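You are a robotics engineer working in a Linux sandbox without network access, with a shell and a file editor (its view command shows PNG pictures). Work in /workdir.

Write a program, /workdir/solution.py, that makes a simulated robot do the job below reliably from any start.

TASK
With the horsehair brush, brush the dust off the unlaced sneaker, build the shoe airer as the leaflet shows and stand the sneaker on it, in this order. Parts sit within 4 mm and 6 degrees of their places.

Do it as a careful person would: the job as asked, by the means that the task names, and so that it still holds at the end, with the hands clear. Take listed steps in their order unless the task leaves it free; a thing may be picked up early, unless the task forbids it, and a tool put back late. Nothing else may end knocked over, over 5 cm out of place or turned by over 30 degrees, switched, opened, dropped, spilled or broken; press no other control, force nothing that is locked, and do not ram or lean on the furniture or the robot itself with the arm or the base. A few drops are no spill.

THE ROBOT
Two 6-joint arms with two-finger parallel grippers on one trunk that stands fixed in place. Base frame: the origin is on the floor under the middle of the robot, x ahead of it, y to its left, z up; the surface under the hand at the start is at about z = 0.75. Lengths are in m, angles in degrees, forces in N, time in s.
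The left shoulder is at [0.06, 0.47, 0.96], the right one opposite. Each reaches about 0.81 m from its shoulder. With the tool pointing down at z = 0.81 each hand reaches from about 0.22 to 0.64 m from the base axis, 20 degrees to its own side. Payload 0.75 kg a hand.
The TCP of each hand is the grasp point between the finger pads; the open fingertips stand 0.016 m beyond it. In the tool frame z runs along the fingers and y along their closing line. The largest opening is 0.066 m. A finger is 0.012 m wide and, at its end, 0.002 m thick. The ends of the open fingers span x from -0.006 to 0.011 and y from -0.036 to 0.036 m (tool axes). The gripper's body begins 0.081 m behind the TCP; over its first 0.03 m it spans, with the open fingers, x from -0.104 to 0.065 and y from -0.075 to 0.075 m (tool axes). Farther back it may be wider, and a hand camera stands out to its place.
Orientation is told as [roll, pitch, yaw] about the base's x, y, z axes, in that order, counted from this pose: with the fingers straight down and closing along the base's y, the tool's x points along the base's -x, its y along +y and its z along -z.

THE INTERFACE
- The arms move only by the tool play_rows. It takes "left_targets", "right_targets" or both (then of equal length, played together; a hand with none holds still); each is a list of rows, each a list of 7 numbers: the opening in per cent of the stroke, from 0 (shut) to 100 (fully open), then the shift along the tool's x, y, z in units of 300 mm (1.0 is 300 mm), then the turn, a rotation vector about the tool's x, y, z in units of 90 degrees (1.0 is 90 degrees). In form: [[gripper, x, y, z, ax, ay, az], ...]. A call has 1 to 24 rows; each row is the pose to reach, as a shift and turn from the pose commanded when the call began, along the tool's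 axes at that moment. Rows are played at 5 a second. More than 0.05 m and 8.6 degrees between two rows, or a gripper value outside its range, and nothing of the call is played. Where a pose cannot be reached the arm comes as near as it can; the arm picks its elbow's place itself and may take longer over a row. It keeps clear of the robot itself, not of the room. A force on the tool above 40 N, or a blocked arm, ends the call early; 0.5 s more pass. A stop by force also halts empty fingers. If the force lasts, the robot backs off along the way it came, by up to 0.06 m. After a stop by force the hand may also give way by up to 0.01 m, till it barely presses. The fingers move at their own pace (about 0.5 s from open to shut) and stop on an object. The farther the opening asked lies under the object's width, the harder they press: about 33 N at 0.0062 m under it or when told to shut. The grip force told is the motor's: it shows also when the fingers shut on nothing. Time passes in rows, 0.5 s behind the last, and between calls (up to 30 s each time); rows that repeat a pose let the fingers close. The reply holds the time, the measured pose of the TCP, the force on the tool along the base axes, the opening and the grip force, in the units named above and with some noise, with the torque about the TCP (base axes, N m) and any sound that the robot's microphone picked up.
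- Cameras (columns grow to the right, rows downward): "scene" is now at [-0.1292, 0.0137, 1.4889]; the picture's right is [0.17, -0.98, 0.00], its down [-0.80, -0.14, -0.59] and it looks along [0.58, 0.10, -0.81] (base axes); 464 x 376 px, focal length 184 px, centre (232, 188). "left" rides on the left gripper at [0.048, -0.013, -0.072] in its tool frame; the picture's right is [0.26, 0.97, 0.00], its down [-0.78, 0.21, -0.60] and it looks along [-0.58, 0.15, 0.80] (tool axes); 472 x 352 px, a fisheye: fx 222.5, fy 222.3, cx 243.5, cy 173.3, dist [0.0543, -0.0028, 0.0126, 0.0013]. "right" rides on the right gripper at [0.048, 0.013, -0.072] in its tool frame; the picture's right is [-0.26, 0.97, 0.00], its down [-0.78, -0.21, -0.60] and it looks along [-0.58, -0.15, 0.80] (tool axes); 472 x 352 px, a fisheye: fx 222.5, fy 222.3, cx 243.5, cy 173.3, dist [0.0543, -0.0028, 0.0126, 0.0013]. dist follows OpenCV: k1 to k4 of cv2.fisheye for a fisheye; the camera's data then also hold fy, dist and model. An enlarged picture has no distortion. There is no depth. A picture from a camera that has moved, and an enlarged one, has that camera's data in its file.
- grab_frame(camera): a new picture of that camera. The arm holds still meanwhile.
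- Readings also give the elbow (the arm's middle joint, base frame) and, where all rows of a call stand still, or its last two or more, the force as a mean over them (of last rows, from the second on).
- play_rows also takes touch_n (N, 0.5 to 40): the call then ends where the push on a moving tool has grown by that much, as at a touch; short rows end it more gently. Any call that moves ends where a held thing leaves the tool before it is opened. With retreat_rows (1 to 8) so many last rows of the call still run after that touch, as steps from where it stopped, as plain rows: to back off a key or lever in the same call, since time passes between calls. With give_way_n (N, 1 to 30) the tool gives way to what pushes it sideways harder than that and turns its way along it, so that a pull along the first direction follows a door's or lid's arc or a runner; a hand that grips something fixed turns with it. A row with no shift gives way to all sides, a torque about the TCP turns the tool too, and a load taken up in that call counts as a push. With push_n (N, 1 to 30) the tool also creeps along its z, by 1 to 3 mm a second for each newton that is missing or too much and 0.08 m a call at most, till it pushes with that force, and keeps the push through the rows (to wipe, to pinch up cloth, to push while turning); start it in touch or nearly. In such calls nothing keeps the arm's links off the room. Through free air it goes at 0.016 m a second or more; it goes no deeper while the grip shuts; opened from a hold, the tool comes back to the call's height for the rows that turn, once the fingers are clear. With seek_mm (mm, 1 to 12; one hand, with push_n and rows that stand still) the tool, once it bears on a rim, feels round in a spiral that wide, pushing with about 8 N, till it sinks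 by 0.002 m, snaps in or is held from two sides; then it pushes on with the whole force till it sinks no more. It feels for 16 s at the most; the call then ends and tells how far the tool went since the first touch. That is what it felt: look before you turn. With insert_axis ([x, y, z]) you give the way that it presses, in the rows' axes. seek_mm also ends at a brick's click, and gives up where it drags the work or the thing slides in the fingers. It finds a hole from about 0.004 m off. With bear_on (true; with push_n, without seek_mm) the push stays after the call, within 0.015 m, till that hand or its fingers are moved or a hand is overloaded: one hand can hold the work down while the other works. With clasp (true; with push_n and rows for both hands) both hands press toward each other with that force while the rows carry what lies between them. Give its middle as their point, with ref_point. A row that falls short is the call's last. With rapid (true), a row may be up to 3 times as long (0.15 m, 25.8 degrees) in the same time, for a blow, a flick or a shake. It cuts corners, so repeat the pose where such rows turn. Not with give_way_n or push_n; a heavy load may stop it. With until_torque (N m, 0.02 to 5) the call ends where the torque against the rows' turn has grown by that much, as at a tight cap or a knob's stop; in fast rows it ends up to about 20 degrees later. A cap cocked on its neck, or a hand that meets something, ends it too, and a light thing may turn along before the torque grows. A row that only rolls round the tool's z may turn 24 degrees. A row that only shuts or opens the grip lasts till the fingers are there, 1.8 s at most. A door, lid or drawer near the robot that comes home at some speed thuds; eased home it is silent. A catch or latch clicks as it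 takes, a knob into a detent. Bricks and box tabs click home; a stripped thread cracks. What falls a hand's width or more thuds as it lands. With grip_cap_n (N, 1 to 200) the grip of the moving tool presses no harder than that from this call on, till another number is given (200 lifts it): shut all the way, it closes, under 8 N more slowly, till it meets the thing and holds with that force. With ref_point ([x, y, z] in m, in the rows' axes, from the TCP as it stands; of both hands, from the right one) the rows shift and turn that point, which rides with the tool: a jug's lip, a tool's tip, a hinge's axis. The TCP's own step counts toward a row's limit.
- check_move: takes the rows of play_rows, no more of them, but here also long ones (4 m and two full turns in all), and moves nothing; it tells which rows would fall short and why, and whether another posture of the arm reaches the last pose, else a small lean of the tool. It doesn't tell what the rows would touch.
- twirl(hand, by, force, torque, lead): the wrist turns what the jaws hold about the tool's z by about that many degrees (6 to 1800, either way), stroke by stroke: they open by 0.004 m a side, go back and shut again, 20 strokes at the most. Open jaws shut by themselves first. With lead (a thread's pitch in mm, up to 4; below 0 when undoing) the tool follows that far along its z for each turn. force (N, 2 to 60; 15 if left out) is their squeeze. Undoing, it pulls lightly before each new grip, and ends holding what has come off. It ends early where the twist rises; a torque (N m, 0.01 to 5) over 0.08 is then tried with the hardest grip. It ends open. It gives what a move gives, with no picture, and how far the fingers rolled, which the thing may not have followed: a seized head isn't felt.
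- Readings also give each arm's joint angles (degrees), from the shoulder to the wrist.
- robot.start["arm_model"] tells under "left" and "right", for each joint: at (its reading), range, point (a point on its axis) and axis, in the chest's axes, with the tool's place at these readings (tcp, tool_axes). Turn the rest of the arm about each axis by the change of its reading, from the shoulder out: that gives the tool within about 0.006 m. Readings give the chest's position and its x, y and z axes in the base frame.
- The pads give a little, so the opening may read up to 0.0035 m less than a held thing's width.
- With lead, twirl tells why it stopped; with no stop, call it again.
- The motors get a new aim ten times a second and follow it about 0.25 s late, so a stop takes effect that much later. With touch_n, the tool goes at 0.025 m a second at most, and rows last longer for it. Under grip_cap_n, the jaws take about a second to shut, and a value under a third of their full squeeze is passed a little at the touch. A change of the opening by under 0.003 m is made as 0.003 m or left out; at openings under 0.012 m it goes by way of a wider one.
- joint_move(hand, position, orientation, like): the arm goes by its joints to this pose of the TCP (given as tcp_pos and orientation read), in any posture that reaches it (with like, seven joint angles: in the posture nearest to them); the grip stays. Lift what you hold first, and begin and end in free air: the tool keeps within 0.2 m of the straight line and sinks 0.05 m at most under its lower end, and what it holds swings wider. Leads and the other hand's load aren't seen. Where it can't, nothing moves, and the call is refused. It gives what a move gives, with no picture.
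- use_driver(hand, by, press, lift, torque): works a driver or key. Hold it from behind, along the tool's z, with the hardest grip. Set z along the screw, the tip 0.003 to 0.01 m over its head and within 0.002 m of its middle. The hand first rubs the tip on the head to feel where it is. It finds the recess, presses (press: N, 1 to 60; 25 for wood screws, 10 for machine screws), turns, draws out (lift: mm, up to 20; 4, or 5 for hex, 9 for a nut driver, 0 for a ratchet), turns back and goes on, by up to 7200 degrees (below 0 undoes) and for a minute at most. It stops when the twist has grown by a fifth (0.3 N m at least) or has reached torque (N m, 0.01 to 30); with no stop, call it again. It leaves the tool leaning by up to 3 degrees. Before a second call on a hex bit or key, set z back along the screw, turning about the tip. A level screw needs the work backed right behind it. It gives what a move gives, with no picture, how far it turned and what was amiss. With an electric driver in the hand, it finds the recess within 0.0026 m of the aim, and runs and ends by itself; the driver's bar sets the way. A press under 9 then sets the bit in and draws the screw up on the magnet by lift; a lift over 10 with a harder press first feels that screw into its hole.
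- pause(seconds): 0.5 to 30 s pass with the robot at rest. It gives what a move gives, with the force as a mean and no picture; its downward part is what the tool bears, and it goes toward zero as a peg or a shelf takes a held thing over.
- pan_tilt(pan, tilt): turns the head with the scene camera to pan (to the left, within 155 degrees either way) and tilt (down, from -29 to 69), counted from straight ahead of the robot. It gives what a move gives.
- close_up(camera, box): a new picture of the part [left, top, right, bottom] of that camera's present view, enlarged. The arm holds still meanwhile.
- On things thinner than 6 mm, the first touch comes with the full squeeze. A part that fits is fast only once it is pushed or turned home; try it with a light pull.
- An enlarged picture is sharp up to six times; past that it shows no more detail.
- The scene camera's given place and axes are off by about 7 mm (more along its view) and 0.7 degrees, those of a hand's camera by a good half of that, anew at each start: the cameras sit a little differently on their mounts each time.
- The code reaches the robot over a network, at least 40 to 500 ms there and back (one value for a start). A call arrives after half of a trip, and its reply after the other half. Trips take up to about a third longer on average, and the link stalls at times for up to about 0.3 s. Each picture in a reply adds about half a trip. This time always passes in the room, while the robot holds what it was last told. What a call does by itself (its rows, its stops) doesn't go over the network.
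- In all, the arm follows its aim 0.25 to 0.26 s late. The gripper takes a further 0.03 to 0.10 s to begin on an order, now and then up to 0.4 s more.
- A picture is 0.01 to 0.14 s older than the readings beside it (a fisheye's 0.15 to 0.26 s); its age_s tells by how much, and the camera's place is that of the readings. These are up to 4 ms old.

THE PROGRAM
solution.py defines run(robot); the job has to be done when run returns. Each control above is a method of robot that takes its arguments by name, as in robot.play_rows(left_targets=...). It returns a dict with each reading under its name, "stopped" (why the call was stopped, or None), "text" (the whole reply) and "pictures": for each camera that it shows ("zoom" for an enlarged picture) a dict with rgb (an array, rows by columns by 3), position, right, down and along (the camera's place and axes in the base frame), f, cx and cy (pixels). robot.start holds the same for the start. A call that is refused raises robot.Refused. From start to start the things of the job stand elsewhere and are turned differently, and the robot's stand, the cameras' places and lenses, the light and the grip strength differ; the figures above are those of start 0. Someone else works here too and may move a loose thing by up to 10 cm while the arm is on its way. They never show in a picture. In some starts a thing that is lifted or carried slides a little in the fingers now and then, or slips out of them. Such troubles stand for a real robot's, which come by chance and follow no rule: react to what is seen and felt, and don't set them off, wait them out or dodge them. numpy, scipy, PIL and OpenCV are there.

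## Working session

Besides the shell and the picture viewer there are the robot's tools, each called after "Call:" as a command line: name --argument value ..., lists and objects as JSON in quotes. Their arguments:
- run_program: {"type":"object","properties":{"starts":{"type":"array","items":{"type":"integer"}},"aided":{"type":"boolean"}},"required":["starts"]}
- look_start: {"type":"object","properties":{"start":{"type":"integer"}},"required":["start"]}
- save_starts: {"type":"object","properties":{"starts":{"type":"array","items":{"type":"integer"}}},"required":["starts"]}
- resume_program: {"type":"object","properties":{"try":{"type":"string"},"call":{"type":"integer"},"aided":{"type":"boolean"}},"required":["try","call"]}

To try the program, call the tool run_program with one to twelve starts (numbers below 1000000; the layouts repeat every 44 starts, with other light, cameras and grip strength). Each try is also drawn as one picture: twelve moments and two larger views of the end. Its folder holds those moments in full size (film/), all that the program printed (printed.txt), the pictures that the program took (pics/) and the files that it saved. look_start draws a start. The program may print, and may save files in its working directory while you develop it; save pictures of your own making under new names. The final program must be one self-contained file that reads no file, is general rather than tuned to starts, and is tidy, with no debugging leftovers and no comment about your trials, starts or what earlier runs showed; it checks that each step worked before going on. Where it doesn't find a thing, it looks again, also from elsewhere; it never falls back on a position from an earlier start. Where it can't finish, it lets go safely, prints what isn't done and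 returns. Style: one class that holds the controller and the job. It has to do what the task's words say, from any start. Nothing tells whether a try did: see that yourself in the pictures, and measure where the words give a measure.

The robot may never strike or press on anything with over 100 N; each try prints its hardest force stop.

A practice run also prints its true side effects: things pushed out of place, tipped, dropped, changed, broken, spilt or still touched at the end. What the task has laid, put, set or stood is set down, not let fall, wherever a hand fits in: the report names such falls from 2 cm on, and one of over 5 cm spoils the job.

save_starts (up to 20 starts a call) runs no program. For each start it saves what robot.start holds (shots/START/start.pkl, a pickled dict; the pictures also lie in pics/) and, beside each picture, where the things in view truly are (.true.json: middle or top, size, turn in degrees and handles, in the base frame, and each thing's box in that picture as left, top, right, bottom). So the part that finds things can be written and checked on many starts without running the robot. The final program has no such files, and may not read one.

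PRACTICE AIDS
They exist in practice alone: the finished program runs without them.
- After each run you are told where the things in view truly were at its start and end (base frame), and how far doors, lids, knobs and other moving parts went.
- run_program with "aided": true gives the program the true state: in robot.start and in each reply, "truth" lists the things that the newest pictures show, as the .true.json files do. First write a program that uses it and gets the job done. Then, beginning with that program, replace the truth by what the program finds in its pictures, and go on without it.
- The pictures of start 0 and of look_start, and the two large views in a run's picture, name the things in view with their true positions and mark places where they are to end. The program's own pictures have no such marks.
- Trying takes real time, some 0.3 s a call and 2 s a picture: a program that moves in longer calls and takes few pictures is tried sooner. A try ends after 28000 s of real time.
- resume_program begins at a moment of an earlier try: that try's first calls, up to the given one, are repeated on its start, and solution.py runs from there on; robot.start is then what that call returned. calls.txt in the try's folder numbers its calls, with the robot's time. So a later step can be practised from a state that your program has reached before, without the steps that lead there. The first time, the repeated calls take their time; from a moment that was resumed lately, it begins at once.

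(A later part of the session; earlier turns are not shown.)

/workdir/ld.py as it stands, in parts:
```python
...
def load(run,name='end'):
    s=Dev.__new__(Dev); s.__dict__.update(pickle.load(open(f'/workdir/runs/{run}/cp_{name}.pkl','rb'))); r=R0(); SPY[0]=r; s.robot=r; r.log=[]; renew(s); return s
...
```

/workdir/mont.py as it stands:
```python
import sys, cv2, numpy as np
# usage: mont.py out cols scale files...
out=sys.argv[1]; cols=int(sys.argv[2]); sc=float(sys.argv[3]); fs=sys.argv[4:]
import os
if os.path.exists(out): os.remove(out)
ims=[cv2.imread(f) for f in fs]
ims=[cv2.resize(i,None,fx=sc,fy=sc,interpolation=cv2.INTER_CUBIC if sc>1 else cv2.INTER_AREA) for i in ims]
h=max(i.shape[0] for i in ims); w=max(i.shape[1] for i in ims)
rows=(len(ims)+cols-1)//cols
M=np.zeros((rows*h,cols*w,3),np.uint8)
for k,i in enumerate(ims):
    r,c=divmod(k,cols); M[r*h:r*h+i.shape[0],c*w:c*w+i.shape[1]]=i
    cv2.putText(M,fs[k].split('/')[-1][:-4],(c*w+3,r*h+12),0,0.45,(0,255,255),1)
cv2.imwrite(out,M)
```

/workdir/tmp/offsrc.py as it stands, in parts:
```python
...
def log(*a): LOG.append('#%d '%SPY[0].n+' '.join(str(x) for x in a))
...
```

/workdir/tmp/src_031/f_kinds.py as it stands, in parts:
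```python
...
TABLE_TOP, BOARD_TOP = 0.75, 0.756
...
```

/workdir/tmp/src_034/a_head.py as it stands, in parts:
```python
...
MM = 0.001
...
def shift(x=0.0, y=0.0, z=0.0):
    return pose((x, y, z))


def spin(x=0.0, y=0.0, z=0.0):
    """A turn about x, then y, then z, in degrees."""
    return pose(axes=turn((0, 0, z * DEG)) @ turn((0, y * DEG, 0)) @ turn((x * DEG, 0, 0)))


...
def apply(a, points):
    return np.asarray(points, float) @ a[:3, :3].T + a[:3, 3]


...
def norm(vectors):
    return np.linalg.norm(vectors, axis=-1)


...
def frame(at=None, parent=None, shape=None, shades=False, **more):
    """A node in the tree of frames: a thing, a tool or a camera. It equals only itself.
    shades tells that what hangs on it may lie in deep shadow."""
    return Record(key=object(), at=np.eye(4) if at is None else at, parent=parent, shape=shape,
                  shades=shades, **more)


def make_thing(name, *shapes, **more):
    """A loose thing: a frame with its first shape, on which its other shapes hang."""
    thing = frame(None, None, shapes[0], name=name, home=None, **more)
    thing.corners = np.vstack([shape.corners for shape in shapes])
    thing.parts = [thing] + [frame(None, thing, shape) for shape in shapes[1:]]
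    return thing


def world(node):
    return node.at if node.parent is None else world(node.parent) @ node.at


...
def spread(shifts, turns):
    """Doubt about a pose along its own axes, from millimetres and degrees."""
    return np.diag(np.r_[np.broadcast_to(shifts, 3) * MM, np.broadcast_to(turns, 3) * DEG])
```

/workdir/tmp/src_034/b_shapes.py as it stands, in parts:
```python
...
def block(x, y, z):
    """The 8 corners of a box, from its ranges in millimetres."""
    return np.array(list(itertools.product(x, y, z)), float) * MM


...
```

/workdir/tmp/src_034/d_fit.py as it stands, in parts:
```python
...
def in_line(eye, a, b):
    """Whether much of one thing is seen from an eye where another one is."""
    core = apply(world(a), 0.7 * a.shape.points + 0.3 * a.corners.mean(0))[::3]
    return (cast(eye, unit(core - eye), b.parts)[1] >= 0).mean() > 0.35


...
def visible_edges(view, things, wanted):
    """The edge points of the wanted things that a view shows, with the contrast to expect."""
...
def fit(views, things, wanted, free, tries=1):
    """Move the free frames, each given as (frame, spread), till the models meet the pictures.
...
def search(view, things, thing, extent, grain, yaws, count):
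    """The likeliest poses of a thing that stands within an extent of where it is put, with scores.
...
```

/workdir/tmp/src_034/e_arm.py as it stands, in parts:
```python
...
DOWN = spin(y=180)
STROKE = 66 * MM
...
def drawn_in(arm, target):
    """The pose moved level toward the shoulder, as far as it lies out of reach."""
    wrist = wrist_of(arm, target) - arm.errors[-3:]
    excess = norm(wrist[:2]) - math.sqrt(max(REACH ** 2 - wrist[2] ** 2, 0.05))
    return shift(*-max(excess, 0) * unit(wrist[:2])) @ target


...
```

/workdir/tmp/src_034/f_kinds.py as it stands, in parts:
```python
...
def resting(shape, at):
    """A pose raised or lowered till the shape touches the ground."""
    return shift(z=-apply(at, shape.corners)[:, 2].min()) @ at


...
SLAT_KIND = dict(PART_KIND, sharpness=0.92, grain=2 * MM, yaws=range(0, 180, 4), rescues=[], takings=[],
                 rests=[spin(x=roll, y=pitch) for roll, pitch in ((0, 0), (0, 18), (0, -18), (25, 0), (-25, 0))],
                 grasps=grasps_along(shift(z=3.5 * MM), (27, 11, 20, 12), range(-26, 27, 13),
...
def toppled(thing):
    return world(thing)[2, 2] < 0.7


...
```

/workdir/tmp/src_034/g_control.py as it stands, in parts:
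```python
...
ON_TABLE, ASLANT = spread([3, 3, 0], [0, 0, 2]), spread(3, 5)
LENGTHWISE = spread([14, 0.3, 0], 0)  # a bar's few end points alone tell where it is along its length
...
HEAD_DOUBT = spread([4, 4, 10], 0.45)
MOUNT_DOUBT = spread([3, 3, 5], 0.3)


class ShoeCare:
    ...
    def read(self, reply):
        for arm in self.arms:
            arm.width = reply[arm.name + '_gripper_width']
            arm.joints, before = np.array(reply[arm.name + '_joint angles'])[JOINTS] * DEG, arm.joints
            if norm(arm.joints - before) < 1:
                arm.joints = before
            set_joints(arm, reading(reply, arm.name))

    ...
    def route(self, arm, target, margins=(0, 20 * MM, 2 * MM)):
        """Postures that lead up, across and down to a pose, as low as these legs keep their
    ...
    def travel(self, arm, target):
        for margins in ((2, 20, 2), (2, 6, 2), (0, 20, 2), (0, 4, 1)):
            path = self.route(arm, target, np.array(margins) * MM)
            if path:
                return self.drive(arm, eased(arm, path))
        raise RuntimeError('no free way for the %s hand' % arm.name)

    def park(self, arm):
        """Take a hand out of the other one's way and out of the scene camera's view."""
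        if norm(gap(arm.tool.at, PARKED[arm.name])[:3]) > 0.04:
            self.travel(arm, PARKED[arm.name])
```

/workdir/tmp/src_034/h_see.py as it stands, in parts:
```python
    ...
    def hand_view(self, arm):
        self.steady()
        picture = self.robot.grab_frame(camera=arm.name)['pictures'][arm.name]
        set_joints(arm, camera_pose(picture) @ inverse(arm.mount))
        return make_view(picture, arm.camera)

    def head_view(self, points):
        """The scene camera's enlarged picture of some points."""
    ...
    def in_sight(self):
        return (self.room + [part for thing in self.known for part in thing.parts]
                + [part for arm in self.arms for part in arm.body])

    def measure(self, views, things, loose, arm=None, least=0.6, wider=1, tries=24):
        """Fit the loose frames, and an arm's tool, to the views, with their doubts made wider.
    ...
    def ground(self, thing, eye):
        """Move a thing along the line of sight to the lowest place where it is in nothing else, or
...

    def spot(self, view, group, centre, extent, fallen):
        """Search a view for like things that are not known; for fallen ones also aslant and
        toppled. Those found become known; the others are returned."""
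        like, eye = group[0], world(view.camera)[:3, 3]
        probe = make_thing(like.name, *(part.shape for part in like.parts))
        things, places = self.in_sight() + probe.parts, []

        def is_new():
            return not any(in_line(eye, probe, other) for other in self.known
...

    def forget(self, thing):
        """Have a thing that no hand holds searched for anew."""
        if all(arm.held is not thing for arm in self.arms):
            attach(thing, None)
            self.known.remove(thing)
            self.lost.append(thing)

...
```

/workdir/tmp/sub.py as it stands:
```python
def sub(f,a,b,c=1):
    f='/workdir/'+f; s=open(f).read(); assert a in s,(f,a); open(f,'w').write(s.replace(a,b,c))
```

```bash
cd /workdir; ls runs/034_start89/ | grep 'm01[2-7]\|m02[23]' | tr '\n' ' '; grep '^#1[2-7][0-9]  m\|^#2[23][0-9]  m' runs/034_start89/dev.txt | cut -c1-230
```

```text
m0121_55.jpg m0124_56.jpg m0129_57.jpg m0129_58.jpg m0147_59.jpg m0148_60.jpg m0149_61.jpg m0150_62.jpg m0151_63.jpg m0152_64.jpg m0153_65.jpg m0154_66.jpg m0155_67.jpg m0156_68.jpg m0157_69.jpg m0158_70.jpg m0162_71.jpg m0165_72.jpg m0170_73.jpg m0170_74.jpg m0174_75.jpg m0174_76.jpg m0174_77.jpg m0174_78.jpg m0174_79.jpg m0174_80.jpg m0174_81.jpg m0174_82.jpg m0174_83.jpg m0174_84.jpg m0174_85.jpg m0174_86.jpg m0174_87.jpg m0174_88.jpg m0178_89.jpg m0178_90.jpg m0178_91.jpg m0178_92.jpg m0178_93.jpg m0178_94.jpg m0178_95.jpg m0178_96.jpg m0222_157.jpg m0227_158.jpg m0227_159.jpg m0231_160.jpg m0231_161.jpg m0231_162.jpg m0231_163.jpg m0231_164.jpg m0231_165.jpg m0231_166.jpg m0231_167.jpg m0231_168.jpg m0231_169.jpg m0231_170.jpg m0231_171.jpg m0231_172.jpg m0231_173.jpg m0235_174.jpg m0235_175.jpg m0235_176.jpg m0235_177.jpg m0235_178.jpg m0235_179.jpg m0235_180.jpg m0235_181.jpg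 m0235_182.jpg m0235_183.jpg m0235_184.jpg m0235_185.jpg m0235_186.jpg m0235_187.jpg m0239_188.jpg m0239_189.jpg m0239_190.jpg #121  m side OK 132/145 s0.95 (331 150 772.7 y0.4) TRUE(50 59 778 y-91 t80) err(1.0 0.4 1.4) tool[-0.1 -0.6  0.4 -0.1  0.1  0.1] side[-1.1  0.6  2.7 -1.7  0.3 -1.2] 0.2s
#124  m side OK 144/168 s0.89 (331 150 772.8 y0.2) TRUE(50 59 778 y-91 t80) err(1.2 0.5 1.3) tool[-0.   0.2 -0.2 -0.1  0.1 -0. ] side[ 0.1  0.1  0.1 -0.   0.4 -0.1] 0.2s
#129  m side BAD 77/175 s0.41 (329 151 801.6 y0.2) TRUE(47 60 800 y-93 t81) err(2.4 0.4 8.0) tool[0. 0. 0. 0. 0. 0.] [0. 0. 0. 0. 0. 0.] 0.2s
#129  m side OK 134/165 s0.84 (328 153 795.1 y46.7) TRUE(47 60 800 y-93 t81) err(0.8 -0.0 1.1) tool[-0.  -0.2 -0.  -0.1 -0.1  0. ] [-3.2 -0.3 -0.3  0.4 10.2  3.4] 0.3s
#147  m foot OK 715/753 s0.95 (318 90 756.0 y-0.2)   foot[ 0. -0.  0.  0.  0.  0.] 0.2s
#148  m side OK 131/148 s0.86 (269 365 756.0 y-0.2) TRUE(-50 275 794 y-90 t0) err(1.0 0.4 0.9)  side[-0. -0.  0.  0.  0. -0.] 0.1s
#149  m slat OK 72/72 s1.00 (317 -123 756.0 y-0.2) TRUE(0 -213 763 y-90 t0) err(-0.9 0.1 0.4)  slat[-0. -0.  0.  0.  0. -0.] 0.1s
#150  m slat OK 72/72 s1.00 (318 -80 756.0 y-0.1) TRUE(0 -170 763 y-90 t0) err(-0.7 0.1 0.4)  slat[-0. -0.  0.  0.  0. -0.] 0.1s
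#151  m slat OK 70/72 s0.95 (317 -252 756.0 y-0.2) TRUE(0 -342 763 y-90 t0) err(-1.2 0.1 0.4)  slat[ 0.1 -0.   0.   0.   0.  -0. ] 0.1s
#152  m slat OK 72/72 s1.00 (325 -175 756.0 y-0.6) TRUE(8 -265 763 y-90 t0) err(-1.3 0.0 0.4)  slat[-0. -0.  0.  0.  0.  0.] 0.1s
#153  m slat OK 72/72 s1.00 (317 -209 756.0 y-0.2) TRUE(0 -299 763 y-90 t0) err(-1.2 0.0 0.4)  slat[ 0. -0.  0.  0.  0.  0.] 0.1s
#154  m heel stop OK 80/82 s0.97 (317 -296 756.0 y-0.3) TRUE(0 -385 777 y-90 t0) err(-1.4 -0.2 -0.1)  heel stop[ 0. -0.  0.  0.  0.  0.] 0.1s
#155  m brush OK 126/126 s1.00 (482 -35 750.0 y88.9) TRUE(164 -124 771 y-91 t0) err(-0.2 -0.3 -0.2)  brush[-0.1  0.2  0.   0.   0.   0. ] 0.1s
#156  m sneaker OK 186/316 s0.48 (578 225 749.0 y118.3) TRUE(257 133 814 y118 t0) err(2.7 1.4 -2.5)  sneaker[ 0.  -0.1  0.   0.   0.  -0. ] 0.1s
#157  m side OK 219/250 s0.88 (378 96 777.0 y157.6) TRUE(26 26 778 y-121 t90) err(0.7 1.1 -2.1)  side[ 0.  -0.  -0.9  0.3 -0.2  0. ] 0.2s
#158  m side OK 213/250 s0.85 (378 96 776.9 y157.7) TRUE(26 26 778 y-121 t90) err(0.7 1.1 -2.1)  side[ 0.  0. -0.  0. -0.  0.] 0.2s
#162  m side OK 164/188 s0.88 (377 95 779.2 y133.0) TRUE(26 26 778 y-121 t90) err(-0.1 0.3 1.0) tool[ 0.5 -0.9 -0.5 -0.1  0.5 -0.2] side[-0.9 -0.9  2.3  0.3  1.2 -0.2] 0.2s
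#165  m side OK 172/196 s0.93 (377 96 779.2 y117.5) TRUE(26 26 778 y-121 t90) err(-0.1 0.6 1.1) tool[ 0.   0.5 -0.2  0.   0.2 -0. ] side[ 0.1  0.2  0.   0.   0.1 -0. ] 0.2s
#170  m side BAD 56/190 s0.55 (375 96 807.4 y0.5) TRUE(25 27 800 y-120 t90) err(-1.5 0.4 7.5) tool[0. 0. 0. 0. 0. 0.] [0. 0. 0. 0. 0. 0.] 0.2s
#170  m side OK 164/190 s0.90 (377 98 801.1 y-119.8) TRUE(25 27 800 y-120 t90) err(0.4 0.7 1.2) tool[-0.1 -0.   0.  -0.   0.   0. ] [-1.9  0.4 -0.5  0.  10.3 -1.7] 0.2s
#174  m side BAD 24/105 s0.71 (327 52 892.1 y15.6) TRUE(-38 -48 896 y-103 t51) err(23.1 -5.0 23.3) tool[0. 0. 0. 0. 0. 0.] [0. 0. 0. 0. 0. 0.] 0.1s
#174  m side BAD 16/83 s0.53 (327 52 892.1 y15.6) TRUE(-38 -48 896 y-103 t51) err(23.1 -5.0 23.3) tool[0. 0. 0. 0. 0. 0.] [0. 0. 0. 0. 0. 0.] 0.2s
#174  m side BAD 17/62 s0.51 (315 56 884.2 y-9.5) TRUE(-38 -48 896 y-103 t51) err(11.1 -0.4 15.1) tool[0. 0. 0. 0. 0. 0.] [0. 0. 0. 0. 0. 0.] 0.2s
#174  m side BAD 13/70 s0.65 (338 52 901.9 y43.8) TRUE(-38 -48 896 y-103 t51) err(34.5 -4.7 33.4) tool[0. 0. 0. 0. 0. 0.] [0. 0. 0. 0. 0. 0.] 0.2s
#174  m side BAD 2/3 s0.67 (304 65 879.2 y-29.4) TRUE(-38 -48 896 y-103 t51) err(-0.1 8.5 9.8) tool[0. 0. 0. 0. 0. 0.] [0. 0. 0. 0. 0. 0.] 0.2s
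#174  m side BAD 20/59 s0.58 (347 57 912.5 y69.2) TRUE(-38 -48 896 y-103 t51) err(43.9 0.5 44.2) tool[0. 0. 0. 0. 0. 0.] [0. 0. 0. 0. 0. 0.] 0.2s
#174  m side BAD 24/105 s0.71 (327 52 892.1 y15.6) TRUE(-38 -48 896 y-103 t51) err(23.1 -5.0 23.3) tool[0. 0. 0. 0. 0. 0.] [0. 0. 0. 0. 0. 0.] 0.1s
#174  m side BAD 16/83 s0.53 (327 52 892.1 y15.6) TRUE(-38 -48 896 y-103 t51) err(23.1 -5.0 23.3) tool[0. 0. 0. 0. 0. 0.] [0. 0. 0. 0. 0. 0.] 0.2s
#174  m side BAD 17/62 s0.51 (315 56 884.2 y-9.5) TRUE(-38 -48 896 y-103 t51) err(11.1 -0.4 15.1) tool[0. 0. 0. 0. 0. 0.] [0. 0. 0. 0. 0. 0.] 0.2s
#174  m side BAD 13/70 s0.65 (338 52 901.9 y43.8) TRUE(-38 -48 896 y-103 t51) err(34.5 -4.7 33.4) tool[0. 0. 0. 0. 0. 0.] [0. 0. 0. 0. 0. 0.] 0.2s
#174  m side BAD 2/3 s0.67 (304 65 879.2 y-29.4) TRUE(-38 -48 896 y-103 t51) err(-0.1 8.5 9.8) tool[0. 0. 0. 0. 0. 0.] [0. 0. 0. 0. 0. 0.] 0.2s
#174  m side BAD 20/59 s0.58 (347 57 912.5 y69.2) TRUE(-38 -48 896 y-103 t51) err(43.9 0.5 44.2) tool[0. 0. 0. 0. 0. 0.] [0. 0. 0. 0. 0. 0.] 0.2s
#174  m side BAD 24/105 s0.71 (327 52 892.1 y15.6) TRUE(-38 -48 896 y-103 t51) err(23.1 -5.0 23.3) tool[0. 0. 0. 0. 0. 0.] [0. 0. 0. 0. 0. 0.] 0.1s
#174  m side BAD 16/83 s0.53 (327 52 892.1 y15.6) TRUE(-38 -48 896 y-103 t51) err(23.1 -5.0 23.3) tool[0. 0. 0. 0. 0. 0.] [0. 0. 0. 0. 0. 0.] 0.2s
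#178  m side BAD 82/378 s0.22 (383 98 827.2 y122.5) TRUE(34 26 811 y-115 t93) err(-2.7 2.2 15.7) tool[0. 0. 0. 0. 0. 0.] [0. 0. 0. 0. 0. 0.] 0.3s
#178  m side BAD 230/374 s0.58 (383 98 827.2 y122.5) TRUE(34 26 811 y-115 t93) err(-2.7 2.2 15.7) tool[0. 0. 0. 0. 0. 0.] [0. 0. 0. 0. 0. 0.] 0.6s
#178  m side BAD 245/360 s0.41 (387 104 814.4 y-124.2) TRUE(34 26 811 y-115 t93) err(1.6 8.6 2.6) tool[0. 0. 0. 0. 0. 0.] [0. 0. 0. 0. 0. 0.] 0.6s
#178  m side BAD 86/385 s0.25 (381 96 841.8 y59.6) TRUE(34 26 811 y-115 t93) err(-4.4 0.1 30.7) tool[0. 0. 0. 0. 0. 0.] [0. 0. 0. 0. 0. 0.] 0.5s
#178  m side BAD 32/161 s0.30 (394 114 805.1 y-123.0) TRUE(34 26 811 y-115 t93) err(7.9 18.5 -7.2) tool[0. 0. 0. 0. 0. 0.] [0. 0. 0. 0. 0. 0.] 0.5s
#178  m side BAD 44/238 s0.32 (382 98 856.5 y58.5) TRUE(34 26 811 y-115 t93) err(-3.2 2.4 45.7) tool[0. 0. 0. 0. 0. 0.] [0. 0. 0. 0. 0. 0.] 0.6s
#178  m side BAD 82/378 s0.22 (383 98 827.2 y122.5) TRUE(34 26 811 y-115 t93) err(-2.7 2.2 15.7) tool[0. 0. 0. 0. 0. 0.] [0. 0. 0. 0. 0. 0.] 0.3s
#178  m side OK 230/374 s0.58 (380 95 817.3 y-118.7) TRUE(34 26 811 y-115 t93) err(-6.3 -1.9 6.4) tool[-0.6  1.  -0.5 -0.3 -0.1  0.3] [-10.6  -0.1   1.8   1.4  14.2  -0.9] 0.5s
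#222  m side OK 173/207 s0.85 (375 92 779.2 y107.2) TRUE(30 23 778 y-122 t90) err(0.2 0.6 1.1) tool[ 0.5 -0.  -0.2  0.1  0.2 -0. ] side[ 0.1 -0.1 -0.1  0.1  0.3 -0.1] 0.2s
#227  m side BAD 97/208 s0.53 (373 92 806.1 y-27.6) TRUE(30 24 800 y-120 t90) err(-2.0 -0.5 6.3) tool[0. 0. 0. 0. 0. 0.] [0. 0. 0. 0. 0. 0.] 0.2s
#227  m side OK 170/203 s0.91 (375 93 800.5 y-119.6) TRUE(30 24 800 y-120 t90) err(-0.0 -0.4 0.7) tool[ 0.2 -0.3  0.3  0.   0.  -0. ] [-1.7  0.2 -0.6  0.4 10.  -1.8] 0.2s
#231  m side BAD 12/105 s0.40 (442 71 899.9 y60.0) TRUE(91 -54 900 y-72 t48) err(26.1 11.4 27.3) tool[0. 0. 0. 0. 0. 0.] [0. 0. 0. 0. 0. 0.] 0.1s
#231  m side BAD 20/102 s0.62 (442 71 899.9 y60.0) TRUE(91 -54 900 y-72 t48) err(26.1 11.4 27.3) tool[0. 0. 0. 0. 0. 0.] [0. 0. 0. 0. 0. 0.] 0.2s
#231  m side BAD 27/95 s0.68 (431 67 890.8 y32.6) TRUE(91 -54 900 y-72 t48) err(14.9 7.1 17.9) tool[0. 0. 0. 0. 0. 0.] [0. 0. 0. 0. 0. 0.] 0.2s
#231  m side BAD 26/114 s0.52 (449 79 910.4 y87.2) TRUE(91 -54 900 y-72 t48) err(33.6 19.3 38.0) tool[0. 0. 0. 0. 0. 0.] [0. 0. 0. 0. 0. 0.] 0.2s
#231  m side BAD 15/44 s0.53 (418 67 884.0 y10.0) TRUE(91 -54 900 y-72 t48) err(1.3 6.9 10.8) tool[0. 0. 0. 0. 0. 0.] [0. 0. 0. 0. 0. 0.] 0.2s
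#231  m side BAD 25/100 s0.55 (452 89 920.8 y109.9) TRUE(91 -54 900 y-72 t48) err(36.5 29.8 48.7) tool[0. 0. 0. 0. 0. 0.] [0. 0. 0. 0. 0. 0.] 0.2s
#231  m side BAD 12/105 s0.40 (442 71 899.9 y60.0) TRUE(91 -54 900 y-72 t48) err(26.1 11.4 27.3) tool[0. 0. 0. 0. 0. 0.] [0. 0. 0. 0. 0. 0.] 0.1s
#231  m side BAD 20/102 s0.62 (442 71 899.9 y60.0) TRUE(91 -54 900 y-72 t48) err(26.1 11.4 27.3) tool[0. 0. 0. 0. 0. 0.] [0. 0. 0. 0. 0. 0.] 0.2s
#231  m side BAD 27/95 s0.68 (431 67 890.8 y32.6) TRUE(91 -54 900 y-72 t48) err(14.9 7.1 17.9) tool[0. 0. 0. 0. 0. 0.] [0. 0. 0. 0. 0. 0.] 0.2s
#231  m side BAD 26/114 s0.52 (449 79 910.4 y87.2) TRUE(91 -54 900 y-72 t48) err(33.6 19.3 38.0) tool[0. 0. 0. 0. 0. 0.] [0. 0. 0. 0. 0. 0.] 0.2s
#231  m side BAD 15/44 s0.53 (418 67 884.0 y10.0) TRUE(91 -54 900 y-72 t48) err(1.3 6.9 10.8) tool[0. 0. 0. 0. 0. 0.] [0. 0. 0. 0. 0. 0.] 0.2s
#231  m side BAD 25/100 s0.55 (452 89 920.8 y109.9) TRUE(91 -54 900 y-72 t48) err(36.5 29.8 48.7) tool[0. 0. 0. 0. 0. 0.] [0. 0. 0. 0. 0. 0.] 0.2s
#231  m side BAD 12/105 s0.40 (442 71 899.9 y60.0) TRUE(91 -54 900 y-72 t48) err(26.1 11.4 27.3) tool[0. 0. 0. 0. 0. 0.] [0. 0. 0. 0. 0. 0.] 0.1s
#231  m side BAD 20/102 s0.62 (442 71 899.9 y60.0) TRUE(91 -54 900 y-72 t48) err(26.1 11.4 27.3) tool[0. 0. 0. 0. 0. 0.] [0. 0. 0. 0. 0. 0.] 0.2s
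#235  m side BAD 76/370 s0.13 (379 95 828.9 y107.6) TRUE(35 24 811 y-117 t93) err(-1.2 1.4 17.4) tool[0. 0. 0. 0. 0. 0.] [0. 0. 0. 0. 0. 0.] 0.3s
#235  m side BAD 214/370 s0.40 (379 95 828.9 y107.6) TRUE(35 24 811 y-117 t93) err(-1.2 1.4 17.4) tool[0. 0. 0. 0. 0. 0.] [0. 0. 0. 0. 0. 0.] 0.6s
#235  m side BAD 176/340 s0.23 (383 101 815.9 y-125.2) TRUE(35 24 811 y-117 t93) err(3.0 7.5 4.1) tool[0. 0. 0. 0. 0. 0.] [0. 0. 0. 0. 0. 0.] 0.6s
#235  m side BAD 64/341 s0.15 (377 93 843.6 y58.6) TRUE(35 24 811 y-117 t93) err(-2.7 -0.5 32.5) tool[0. 0. 0. 0. 0. 0.] [0. 0. 0. 0. 0. 0.] 0.5s
#235  m side BAD 151/313 s0.20 (390 110 806.3 y-124.0) TRUE(35 24 811 y-117 t93) err(9.5 17.0 -6.0) tool[0. 0. 0. 0. 0. 0.] [0. 0. 0. 0. 0. 0.] 0.5s
#235  m side BAD 39/226 s0.39 (379 95 858.2 y57.5) TRUE(35 24 811 y-117 t93) err(-1.4 2.1 47.5) tool[0. 0. 0. 0. 0. 0.] [0. 0. 0. 0. 0. 0.] 0.6s
#235  m side BAD 76/370 s0.13 (379 95 828.9 y107.6) TRUE(35 24 811 y-117 t93) err(-1.2 1.4 17.4) tool[0. 0. 0. 0. 0. 0.] [0. 0. 0. 0. 0. 0.] 0.3s
#235  m side BAD 214/370 s0.40 (379 95 828.9 y107.6) TRUE(35 24 811 y-117 t93) err(-1.2 1.4 17.4) tool[0. 0. 0. 0. 0. 0.] [0. 0. 0. 0. 0. 0.] 0.5s
#235  m side BAD 176/340 s0.23 (383 101 815.9 y-125.2) TRUE(35 24 811 y-117 t93) err(3.0 7.5 4.1) tool[0. 0. 0. 0. 0. 0.] [0. 0. 0. 0. 0. 0.] 0.6s
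#235  m side BAD 64/341 s0.15 (377 93 843.6 y58.6) TRUE(35 24 811 y-117 t93) err(-2.7 -0.5 32.5) tool[0. 0. 0. 0. 0. 0.] [0. 0. 0. 0. 0. 0.] 0.5s
#235  m side BAD 151/313 s0.20 (390 110 806.3 y-124.0) TRUE(35 24 811 y-117 t93) err(9.5 17.0 -6.0) tool[0. 0. 0. 0. 0. 0.] [0. 0. 0. 0. 0. 0.] 0.5s
#235  m side BAD 39/226 s0.39 (379 95 858.2 y57.5) TRUE(35 24 811 y-117 t93) err(-1.4 2.1 47.5) tool[0. 0. 0. 0. 0. 0.] [0. 0. 0. 0. 0. 0.] 0.6s
#235  m side BAD 76/370 s0.13 (379 95 828.9 y107.6) TRUE(35 24 811 y-117 t93) err(-1.2 1.4 17.4) tool[0. 0. 0. 0. 0. 0.] [0. 0. 0. 0. 0. 0.] 0.3s
#235  m side OK 214/370 s0.40 (376 91 816.6 y-121.0) TRUE(35 24 811 y-117 t93) err(-4.6 -2.1 5.5) tool[-0.6  0.9 -0.8 -0.2 -0.   0.3] [-10.6  -0.1   2.    1.3  15.7  -0.3] 0.5s
#239  m side BAD 222/396 s0.34 (378 93 799.8 y-57.5) TRUE(38 24 789 y-117 t92) err(-5.2 -0.1 10.9) tool[0. 0. 0. 0. 0. 0.] [0. 0. 0. 0. 0. 0.] 0.3s
#239  m side BAD 245/380 s0.40 (378 93 799.8 y-57.5) TRUE(38 24 789 y-117 t92) err(-5.2 -0.1 10.9) tool[0. 0. 0. 0. 0. 0.] [0. 0. 0. 0. 0. 0.] 0.5s
#239  m side OK 318/365 s0.71 (382 96 792.1 y-132.4) TRUE(38 24 789 y-117 t92) err(-2.0 0.3 1.1) tool[-0.7 -0.4  0.5 -0.  -0.1 -0.1] [-0.9 -0.2 -2.  -3.5 -8.7 -2. ] 0.5s
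```

```bash
cd /workdir; cat > tmp/q1.py <<'E'
from off import *
LG=pickle.load(open('/workdir/runs/034_start94/log.pkl','rb'))
for i in list(range(288,310))+list(range(326,333)):
    n,kw,r=LG[i]
    print(i,n,len(kw.get('right_targets',[])),r.get('clock'),r.get('right_tcp_pos'),r.get('right_orientation'),r.get('right_force'),r.get('right_gripper_width'),r.get('stopped'))
E
./py tmp/q1.py; ./py mont.py tmp/a.png 2 0.8 runs/034_start94/m0299_*.jpg runs/034_start94/m0288_*.jpg runs/034_start91/m0279_*0.jpg runs/034_start91/m0342_*.jpg 2>&1 | tail -1; ls runs/034_start91/m0279_* runs/034_start91/m0342_*
```

```text
288 close_up 0 None None None None None None
289 play_rows 24 484.1 [0.3381, -0.3807, 1.083] [0.4, -25.4, 61.1] [5.3, 0.2, 3.5] 0.0561 None
290 play_rows 24 489.7 [0.3474, -0.1608, 0.9978] [-44.7, -16.9, 150.0] [0.7, -0.4, 3.0] 0.0561 None
291 play_rows 24 495.1 [0.3513, -0.1604, 0.9475] [31.7, -39.3, 34.4] [0.0, -0.4, 2.8] 0.0561 None
292 play_rows 24 500.6 [0.3508, -0.1631, 0.8969] [40.9, 29.3, -41.7] [1.6, 0.4, 3.1] 0.0561 None
293 play_rows 24 506.0 [0.3501, -0.1635, 0.8466] [-37.5, 29.3, -162.6] [0.8, 0.8, 2.4] 0.0561 None
294 play_rows 8 508.3 [0.3491, -0.1645, 0.8285] [-43.9, 7.2, 171.3] [-1.7, -1.4, 1.4] 0.0561 None
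295 pause 0 509.4 [0.3493, -0.1645, 0.8284] [-43.9, 7.2, 171.2] [-1.0, -2.1, 3.1] 0.0561 None
296 grab_frame 0 None None None None None None
297 play_rows 5 511.4 [0.3513, -0.142, 0.8031] [-42.0, 6.3, 171.2] [-3.6, -4.5, 3.6] 0.0561 None
298 pause 0 512.5 [0.3518, -0.1419, 0.8031] [-41.9, 6.4, 171.2] [-4.0, -3.2, 2.0] 0.0561 None
299 grab_frame 0 None None None None None None
300 play_rows 7 514.9 [0.3568, -0.1276, 0.7874] [-43.3, 6.5, 170.3] [-6.1, -6.5, 12.4] 0.0551 None
301 play_rows 3 516.2 [0.3573, -0.127, 0.7865] [-43.8, 6.7, 170.2] [-1.4, -6.2, 19.5] 0.0541 None
302 play_rows 3 517.5 [0.3573, -0.127, 0.7864] [-43.8, 6.7, 170.2] [-0.4, -5.9, 20.0] 0.0541 None
303 play_rows 6 519.3 [0.3457, -0.1568, 0.8082] [-42.4, 5.4, 171.5] [4.5, 5.2, -5.3] 0.0561 None
304 play_rows 24 525.2 [0.3484, -0.1551, 0.8579] [11.3, 45.3, -85.8] [2.0, 1.3, -4.8] 0.0561 None
305 play_rows 24 530.6 [0.347, -0.1537, 0.9078] [46.0, -12.6, 2.6] [0.4, 0.1, -4.4] 0.0561 None
306 play_rows 24 536.1 [0.3456, -0.1531, 0.9585] [-24.9, -40.2, 115.7] [1.2, 1.4, -4.2] 0.0561 None
307 play_rows 24 541.5 [0.3389, -0.2475, 1.0287] [-32.1, -21.2, 134.0] [0.1, 1.6, -3.5] 0.0561 None
308 play_rows 24 547.1 [0.3328, -0.4911, 1.1066] [9.2, -4.5, -4.8] [-4.6, 0.2, -4.1] 0.0561 None
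309 play_rows 9 549.5 [0.3307, -0.5481, 1.1262] [2.8, 1.2, -39.8] [-4.9, 1.1, -5.2] 0.0561 None
326 play_rows 5 578.2 [0.2876, -0.14, 0.8015] [42.6, 5.8, 2.6] [-2.4, -3.8, 3.1] 0.0561 None
327 pause 0 579.3 [0.2881, -0.1398, 0.8014] [42.6, 5.7, 2.5] [-2.1, -3.7, 2.4] 0.0561 None
328 grab_frame 0 None None None None None None
329 play_rows 7 581.8 [0.2933, -0.1237, 0.7878] [44.4, 6.8, 3.0] [-4.7, -7.3, 16.5] 0.0544 None
330 play_rows 3 583.3 [0.2932, -0.1235, 0.7869] [44.1, 6.4, 3.3] [-1.8, -8.6, 26.6] 0.0527 None
331 play_rows 3 584.7 [0.2932, -0.1234, 0.787] [44.1, 6.4, 3.3] [-1.0, -8.8, 27.1] 0.053 None
332 play_rows 6 586.6 [0.283, -0.1513, 0.8076] [43.1, 6.8, 5.0] [3.5, 4.6, -5.8] 0.0561 None

runs/034_start91/m0279_91.jpg
runs/034_start91/m0279_92.jpg
runs/034_start91/m0279_93.jpg
runs/034_start91/m0342_148.jpg
runs/034_start91/m0342_149.jpg
runs/034_start91/m0342_150.jpg
```

View /workdir/tmp/a.png

```text
The path /workdir/tmp/a.png does not exist. Please provide a valid path.
```

```bash
cd /workdir; cat > /tmp/e.py <<'E'
from sub import sub
t=open('src/h_see.py').read()
a=t.index("    def spot(self"); b=t.index("    def forget(self")
t=t[:a]+'''    def candidates(self, views, like, probe, centre, extent, count, rests):
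        """Poses, each with a score, at which a probe fits one of some views and agrees with the rest."""
        things = self.in_sight() + probe.parts

        def share(result, views):
            in_full = sum(len(visible_edges(view, probe.parts, probe.parts).points) for view in views)
            return result.met.sum() / max(result.count.sum(), 0.5 * in_full, 20) / like.sharpness

        for view, (rest, doubt, doubtful) in itertools.product(views, rests):
            probe.at = shift(*centre[:2], (TABLE_TOP + BOARD_TOP) / 2) @ resting(probe, rest)
            for _, probe.at in search(view, things, probe, extent, like.grain, like.yaws, count):
                if not self.is_new(probe, view):
                    continue
                for scale, tries in ((2 * doubt, 32), (LENGTHWISE, 48), (doubt, 8), (doubt, 1)):
                    self.ground(probe, world(view.camera)[:3, 3])
                    result = fit([view], things, probe.parts, [(probe, scale)], tries)
                if min(share(result, [view]) - doubtful, result.support / like.sharpness) < 0.75:
                    continue
                score, camera = search(view, things, probe, (0, 0), like.grain, [0], 1)[0][0], views[-1].camera.at
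                for scale, tries in ((3 * doubt, 64), (doubt, 8)) * (len(views) - 1):
                    result = fit(views, things, probe.parts, [(probe, scale), (views[-1].camera, VIEW_DOUBT)], tries)
                agreement, views[-1].camera.at = share(result, views) - doubtful, camera
                if score > 0.2 and agreement > 0.65:
                    yield len(views) * agreement + score, probe.at

    def is_new(self, probe, view):
        return not any(in_line(world(view.camera)[:3, 3], probe, other) for other in self.known
                       if other not in (self.board, self.foot))

    def spot(self, views, group, centre, extent, fallen):
        """Search views for like things that are not known; for fallen ones also aslant and toppled.
        Those found become known; the others are returned."""
        like, missing = group[0], list(group)
        probe = make_thing(like.name, *(part.shape for part in like.parts))
        rests = [(spin(), ON_TABLE, 0)] + [(rest, ASLANT, 0.08) for rest in like.rests] * fallen
        places = self.candidates(views, like, probe, centre, extent, 3 + 2 * len(group), rests)
        for _, probe.at in sorted(places, key=lambda place: -place[0]):
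            if missing and any(self.is_new(probe, view) for view in views):
                thing = missing.pop(0)
                flip = like.yaws.stop == 180 and world(thing)[:3, 0] @ probe.at[:3, 0] < 0
                thing.parent, thing.at = None, probe.at @ spin(z=180 * flip)
                self.known.append(thing)
        return missing

    def second_view(self, centre):
        """A list with a picture of a spot from above and aside, if an empty hand can get there."""
        for arm in sorted(self.arms, key=lambda arm: norm(arm.points[1] - centre)):
            target = drawn_in(arm, shift(*centre + (-0.03, math.copysign(0.09, arm.points[1, 1]), 0.2)) @ DOWN)
            if not arm.held and norm(target[:2, 3] - centre[:2]) < 0.24 and self.route(arm, target):
                arm.opening = STROKE
                self.travel(arm, target)
                view = self.hand_view(arm)
                self.measure([view], [self.board], [], arm, 0.4, tries=64)
                view.camera = frame(world(view.camera))
                view.own = [frame(world(part), None, part.shape) for part in arm.body[:4]]
                self.park(arm)
                return [view]
        return []

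    def find(self, group, centre, extent, fallen=False):
        """Find like things round a centre, else anywhere on and behind the board. A hand's camera
        helps where the scene camera fails, and tells the slant of a thing that may have toppled."""
        self.known = [thing for thing in self.known if thing not in group]
        tiles = apply(world(self.board), list(itertools.product((0, 0.22), (-0.33, -0.11, 0.11, 0.33), [0])))
        tiles = [(tile, (0.13, 0.13)) for tile in tiles[norm(tiles - centre).argsort()]]
        first = fallen and len(group[0].rests) > 1
        looks = [(first, centre, extent), (not first, centre, extent)]
        looks += [(first, *tile) for tile in tiles] + [(not first, *tile) for tile in tiles[:3]]
        for by_hand, middle, extent in looks:
            reach = np.array(extent) + np.abs(group[0].shape.corners).max()
            middle = np.r_[middle[:2], TABLE_TOP]
            views = [self.head_view(middle + block((-1, 1), (-1, 1), (0, 1)) / MM * (*reach, 0.03))]
            group = self.spot(views + (self.second_view(middle) if by_hand else []), group, middle, extent, fallen)
            if not group:
                return
        raise RuntimeError('the %s was not found' % group[0].name)

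'''+t[b:]
open('src/h_see.py','w').write(t)
sub('src/g_control.py',"MOUNT_DOUBT = spread([3, 3, 5], 0.3)\n","MOUNT_DOUBT = spread([3, 3, 5], 0.3)\nVIEW_DOUBT = spread(1.5, 0.3)\n")
sub('src/f_kinds.py',"world(thing)[2, 2] < 0.7","world(thing)[2, 2] < 0.55")
sub('src/f_kinds.py',"""rests=[spin(x=roll, y=pitch) for roll, pitch in ((0, 0), (0, 18), (0, -18), (25, 0), (-25, 0))],""",
"""rests=[spin(y=angle) for angle in (0, 15, -15, 32, -32)] + [spin(x=25), spin(x=-25)],""")
E
PYTHONPATH=tmp python3 /tmp/e.py; ./mk.sh x3.py; cat sn.py | head -40; cat off.py; cat > tmp/q1.py <<'E'
from off import *
for run in ('034_start108','034_start89','034_start91','034_start94','033_start50'):
  LG=pickle.load(open(f'/workdir/runs/{run}/log.pkl','rb'))
  print(run,[(i,np.round(r['pictures'][kw['camera']]['position'],2).tolist()) for i,(n,kw,r) in enumerate(LG) if n=='grab_frame' and i>108 and r['pictures'][kw['camera']]['position'][2]>.95])
E
./py tmp/q1.py
```

```text
2000 solution.py
from ld import *
import io
exec(open('/workdir/tmp/shn.py').read())
NAMES=shape_names(globals())
class Un(pickle.Unpickler):
    def persistent_load(s,k): return NAMES[k]
def snaps(run): return pickle.load(open(f'/workdir/runs/{run}/snap.pkl','rb'))
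def opened(h):
    st,vs,things,loose,arm,a,k=Un(io.BytesIO(h['data'])).load(); s=ShoeCare.__new__(ShoeCare); s.__dict__.update(st); renew(s)
    return s,[make_view(v,v['cam']) for v in vs],things,loose,arm,a,k
def terr(s,h,thing):
    T=h['truth'].get(TN[thing.name]); tf=h['tfoot']
    if not T or not tf: return np.full(3,np.nan)
    c=apply(world(thing),(thing.corners.min(0)+thing.corners.max(0))/2)-world(s.foot)[:3,3]+(0,0,BOARD_TOP); f=np.r_[tf['centre'][:2],0]
    return min((c-(np.array(t['centre'])-f) for t in T),key=norm)/MM
def overlay(s,v,arm=None,sc=2):
    return draw(v,s.in_sight(),[p for o in s.known for p in o.parts]+(arm.fingers if arm else []),sc)
def tile(ims,cols,out='/workdir/tmp/a.png'):
    h=max(i.shape[0] for i in ims); w=max(i.shape[1] for i in ims); ims=[np.pad(i,((0,h-i.shape[0]),(0,w-i.shape[1]),(0,0))) for i in ims]
    ims+=[np.zeros_like(ims[0])]*(-len(ims)%cols)
    cv2.imwrite(out,np.vstack([np.hstack(ims[i:i+cols]) for i in range(0,len(ims),cols)]))
def patch_frames(s,shades=True):
    seen=set()
    def walk(o):
        if id(o) in seen: return
        seen.add(id(o))
        if isinstance(o,Record):
            if hasattr(o,'parent') and not hasattr(o,'shades'): o.shades=False
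            for v in o.__dict__.values(): walk(v)
        elif isinstance(o,(list,tuple)):
            for v in o: walk(v)
    walk(list(s.__dict__.values()))
    for a in s.arms: a.hold.shades=shades
# offline ShoeCare with things at their true places: s=world_of(layout)
import glob,json,pickle,sys,time,warnings; warnings.simplefilter("ignore")
_src=''.join(open(f).read() for f in sorted(glob.glob('/workdir/src/[a-y]_*.py')))+open('/workdir/wrap.py').read()
open('/workdir/tmp/offsrc.py','w').write(_src); exec(compile(_src,'/workdir/tmp/offsrc.py','exec'))
class R0:
    n=0
def put_arm(s,arm,at):
    arm.joints=joints_for(arm,at); set_body(arm,arm.joints,arm.width)
def world_of(k):
    k,dx,dy=k if isinstance(k,tuple) else (k,0,0)
    r=R0(); r.start=pickle.load(open(f'/workdir/shots/{k}/start.pkl','rb')); SPY[0]=r; s=ShoeCare(r); T={}
    for f in sorted(glob.glob(f'/workdir/shots/{k}/pics/*.true.json'),key=lambda f:'scene' not in f):
        D={}
        for t in json.load(open(f))['things']: D.setdefault(t['name'],[]).append(t)
        for n,v in D.items():
            if len(v)>len(T.get(n,[])): T[n]=v
    for v in T.values():
        for t in v:
            if 'centre' in t: t['centre']=np.array(t['centre'])+(dx,dy,0)
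    s.board.at=shift(*T['airer foot'][0]['centre'][:2],BOARD_TOP); s.known=[s.board,s.foot]+s.sides
    for t,x,y in zip(s.known[1:],(0,-.05,.05),(0,.275,.275)): t.parent,t.at=s.board,shift(x,y)
    s.head.at=shift(-.13,.01,1.49); s.room.append(frame(None,s.board,KEEP_OUT))
    for ts,n,o in ((s.slats,'airer slat',90),([s.heel_stop],'heel stop',90),([s.brush],'horsehair brush',0),([s.sneaker],'unlaced sneaker',0)):
        for t,x in zip(ts,T.get(n,[])): t.at=shift(*x['centre'][:2],.756 if 'a' in n[:1] or n[:4]=='heel' else .75)@spin(z=x['yaw']+o); s.known.append(t)
    for a in s.arms: put_arm(s,a,PARKED[a.name])
    return s
def hold(arm,t,g): arm.held,t.parent,t.at,arm.hold.at,arm.grasp=t,arm.hold,inverse(g.at),np.eye(4),g; arm.width=arm.opening=g.widths[0]+.004
034_start108 [(127, [0.18, -0.16, 1.04]), (132, [0.14, -0.08, 1.05]), (145, [0.18, -0.06, 1.04]), (150, [0.17, -0.08, 1.05]), (155, [0.19, -0.28, 1.04]), (159, [0.4, -0.06, 1.04]), (164, [0.33, -0.0, 1.05]), (172, [0.21, -0.2, 1.04]), (177, [0.16, -0.09, 1.05]), (187, [0.31, -0.26, 1.04]), (207, [0.36, -0.06, 0.97]), (211, [0.16, -0.01, 1.04]), (214, [0.2, -0.02, 1.0]), (222, [0.21, -0.04, 1.0])]
034_start89 [(138, [0.19, -0.08, 1.05]), (143, [0.2, -0.06, 1.04]), (174, [0.31, 0.14, 0.99]), (231, [0.38, 0.14, 0.99])]
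034_start91 [(157, [0.29, 0.03, 0.96]), (279, [0.27, -0.02, 0.96]), (309, [0.26, -0.11, 0.95]), (319, [0.24, -0.11, 1.04]), (324, [0.21, -0.07, 1.06]), (342, [0.27, -0.1, 0.98]), (359, [0.27, -0.1, 0.97]), (376, [0.21, -0.11, 1.05]), (381, [0.19, -0.08, 1.06])]
034_start94 [(142, [0.26, 0.01, 0.97])]
033_start50 [(143, [0.23, -0.12, 1.05]), (148, [0.2, -0.07, 1.05]), (161, [0.23, -0.06, 1.05]), (166, [0.22, -0.06, 1.05]), (171, [0.23, -0.28, 1.04]), (175, [0.43, -0.08, 1.05]), (179, [0.36, 0.02, 1.05])]
```

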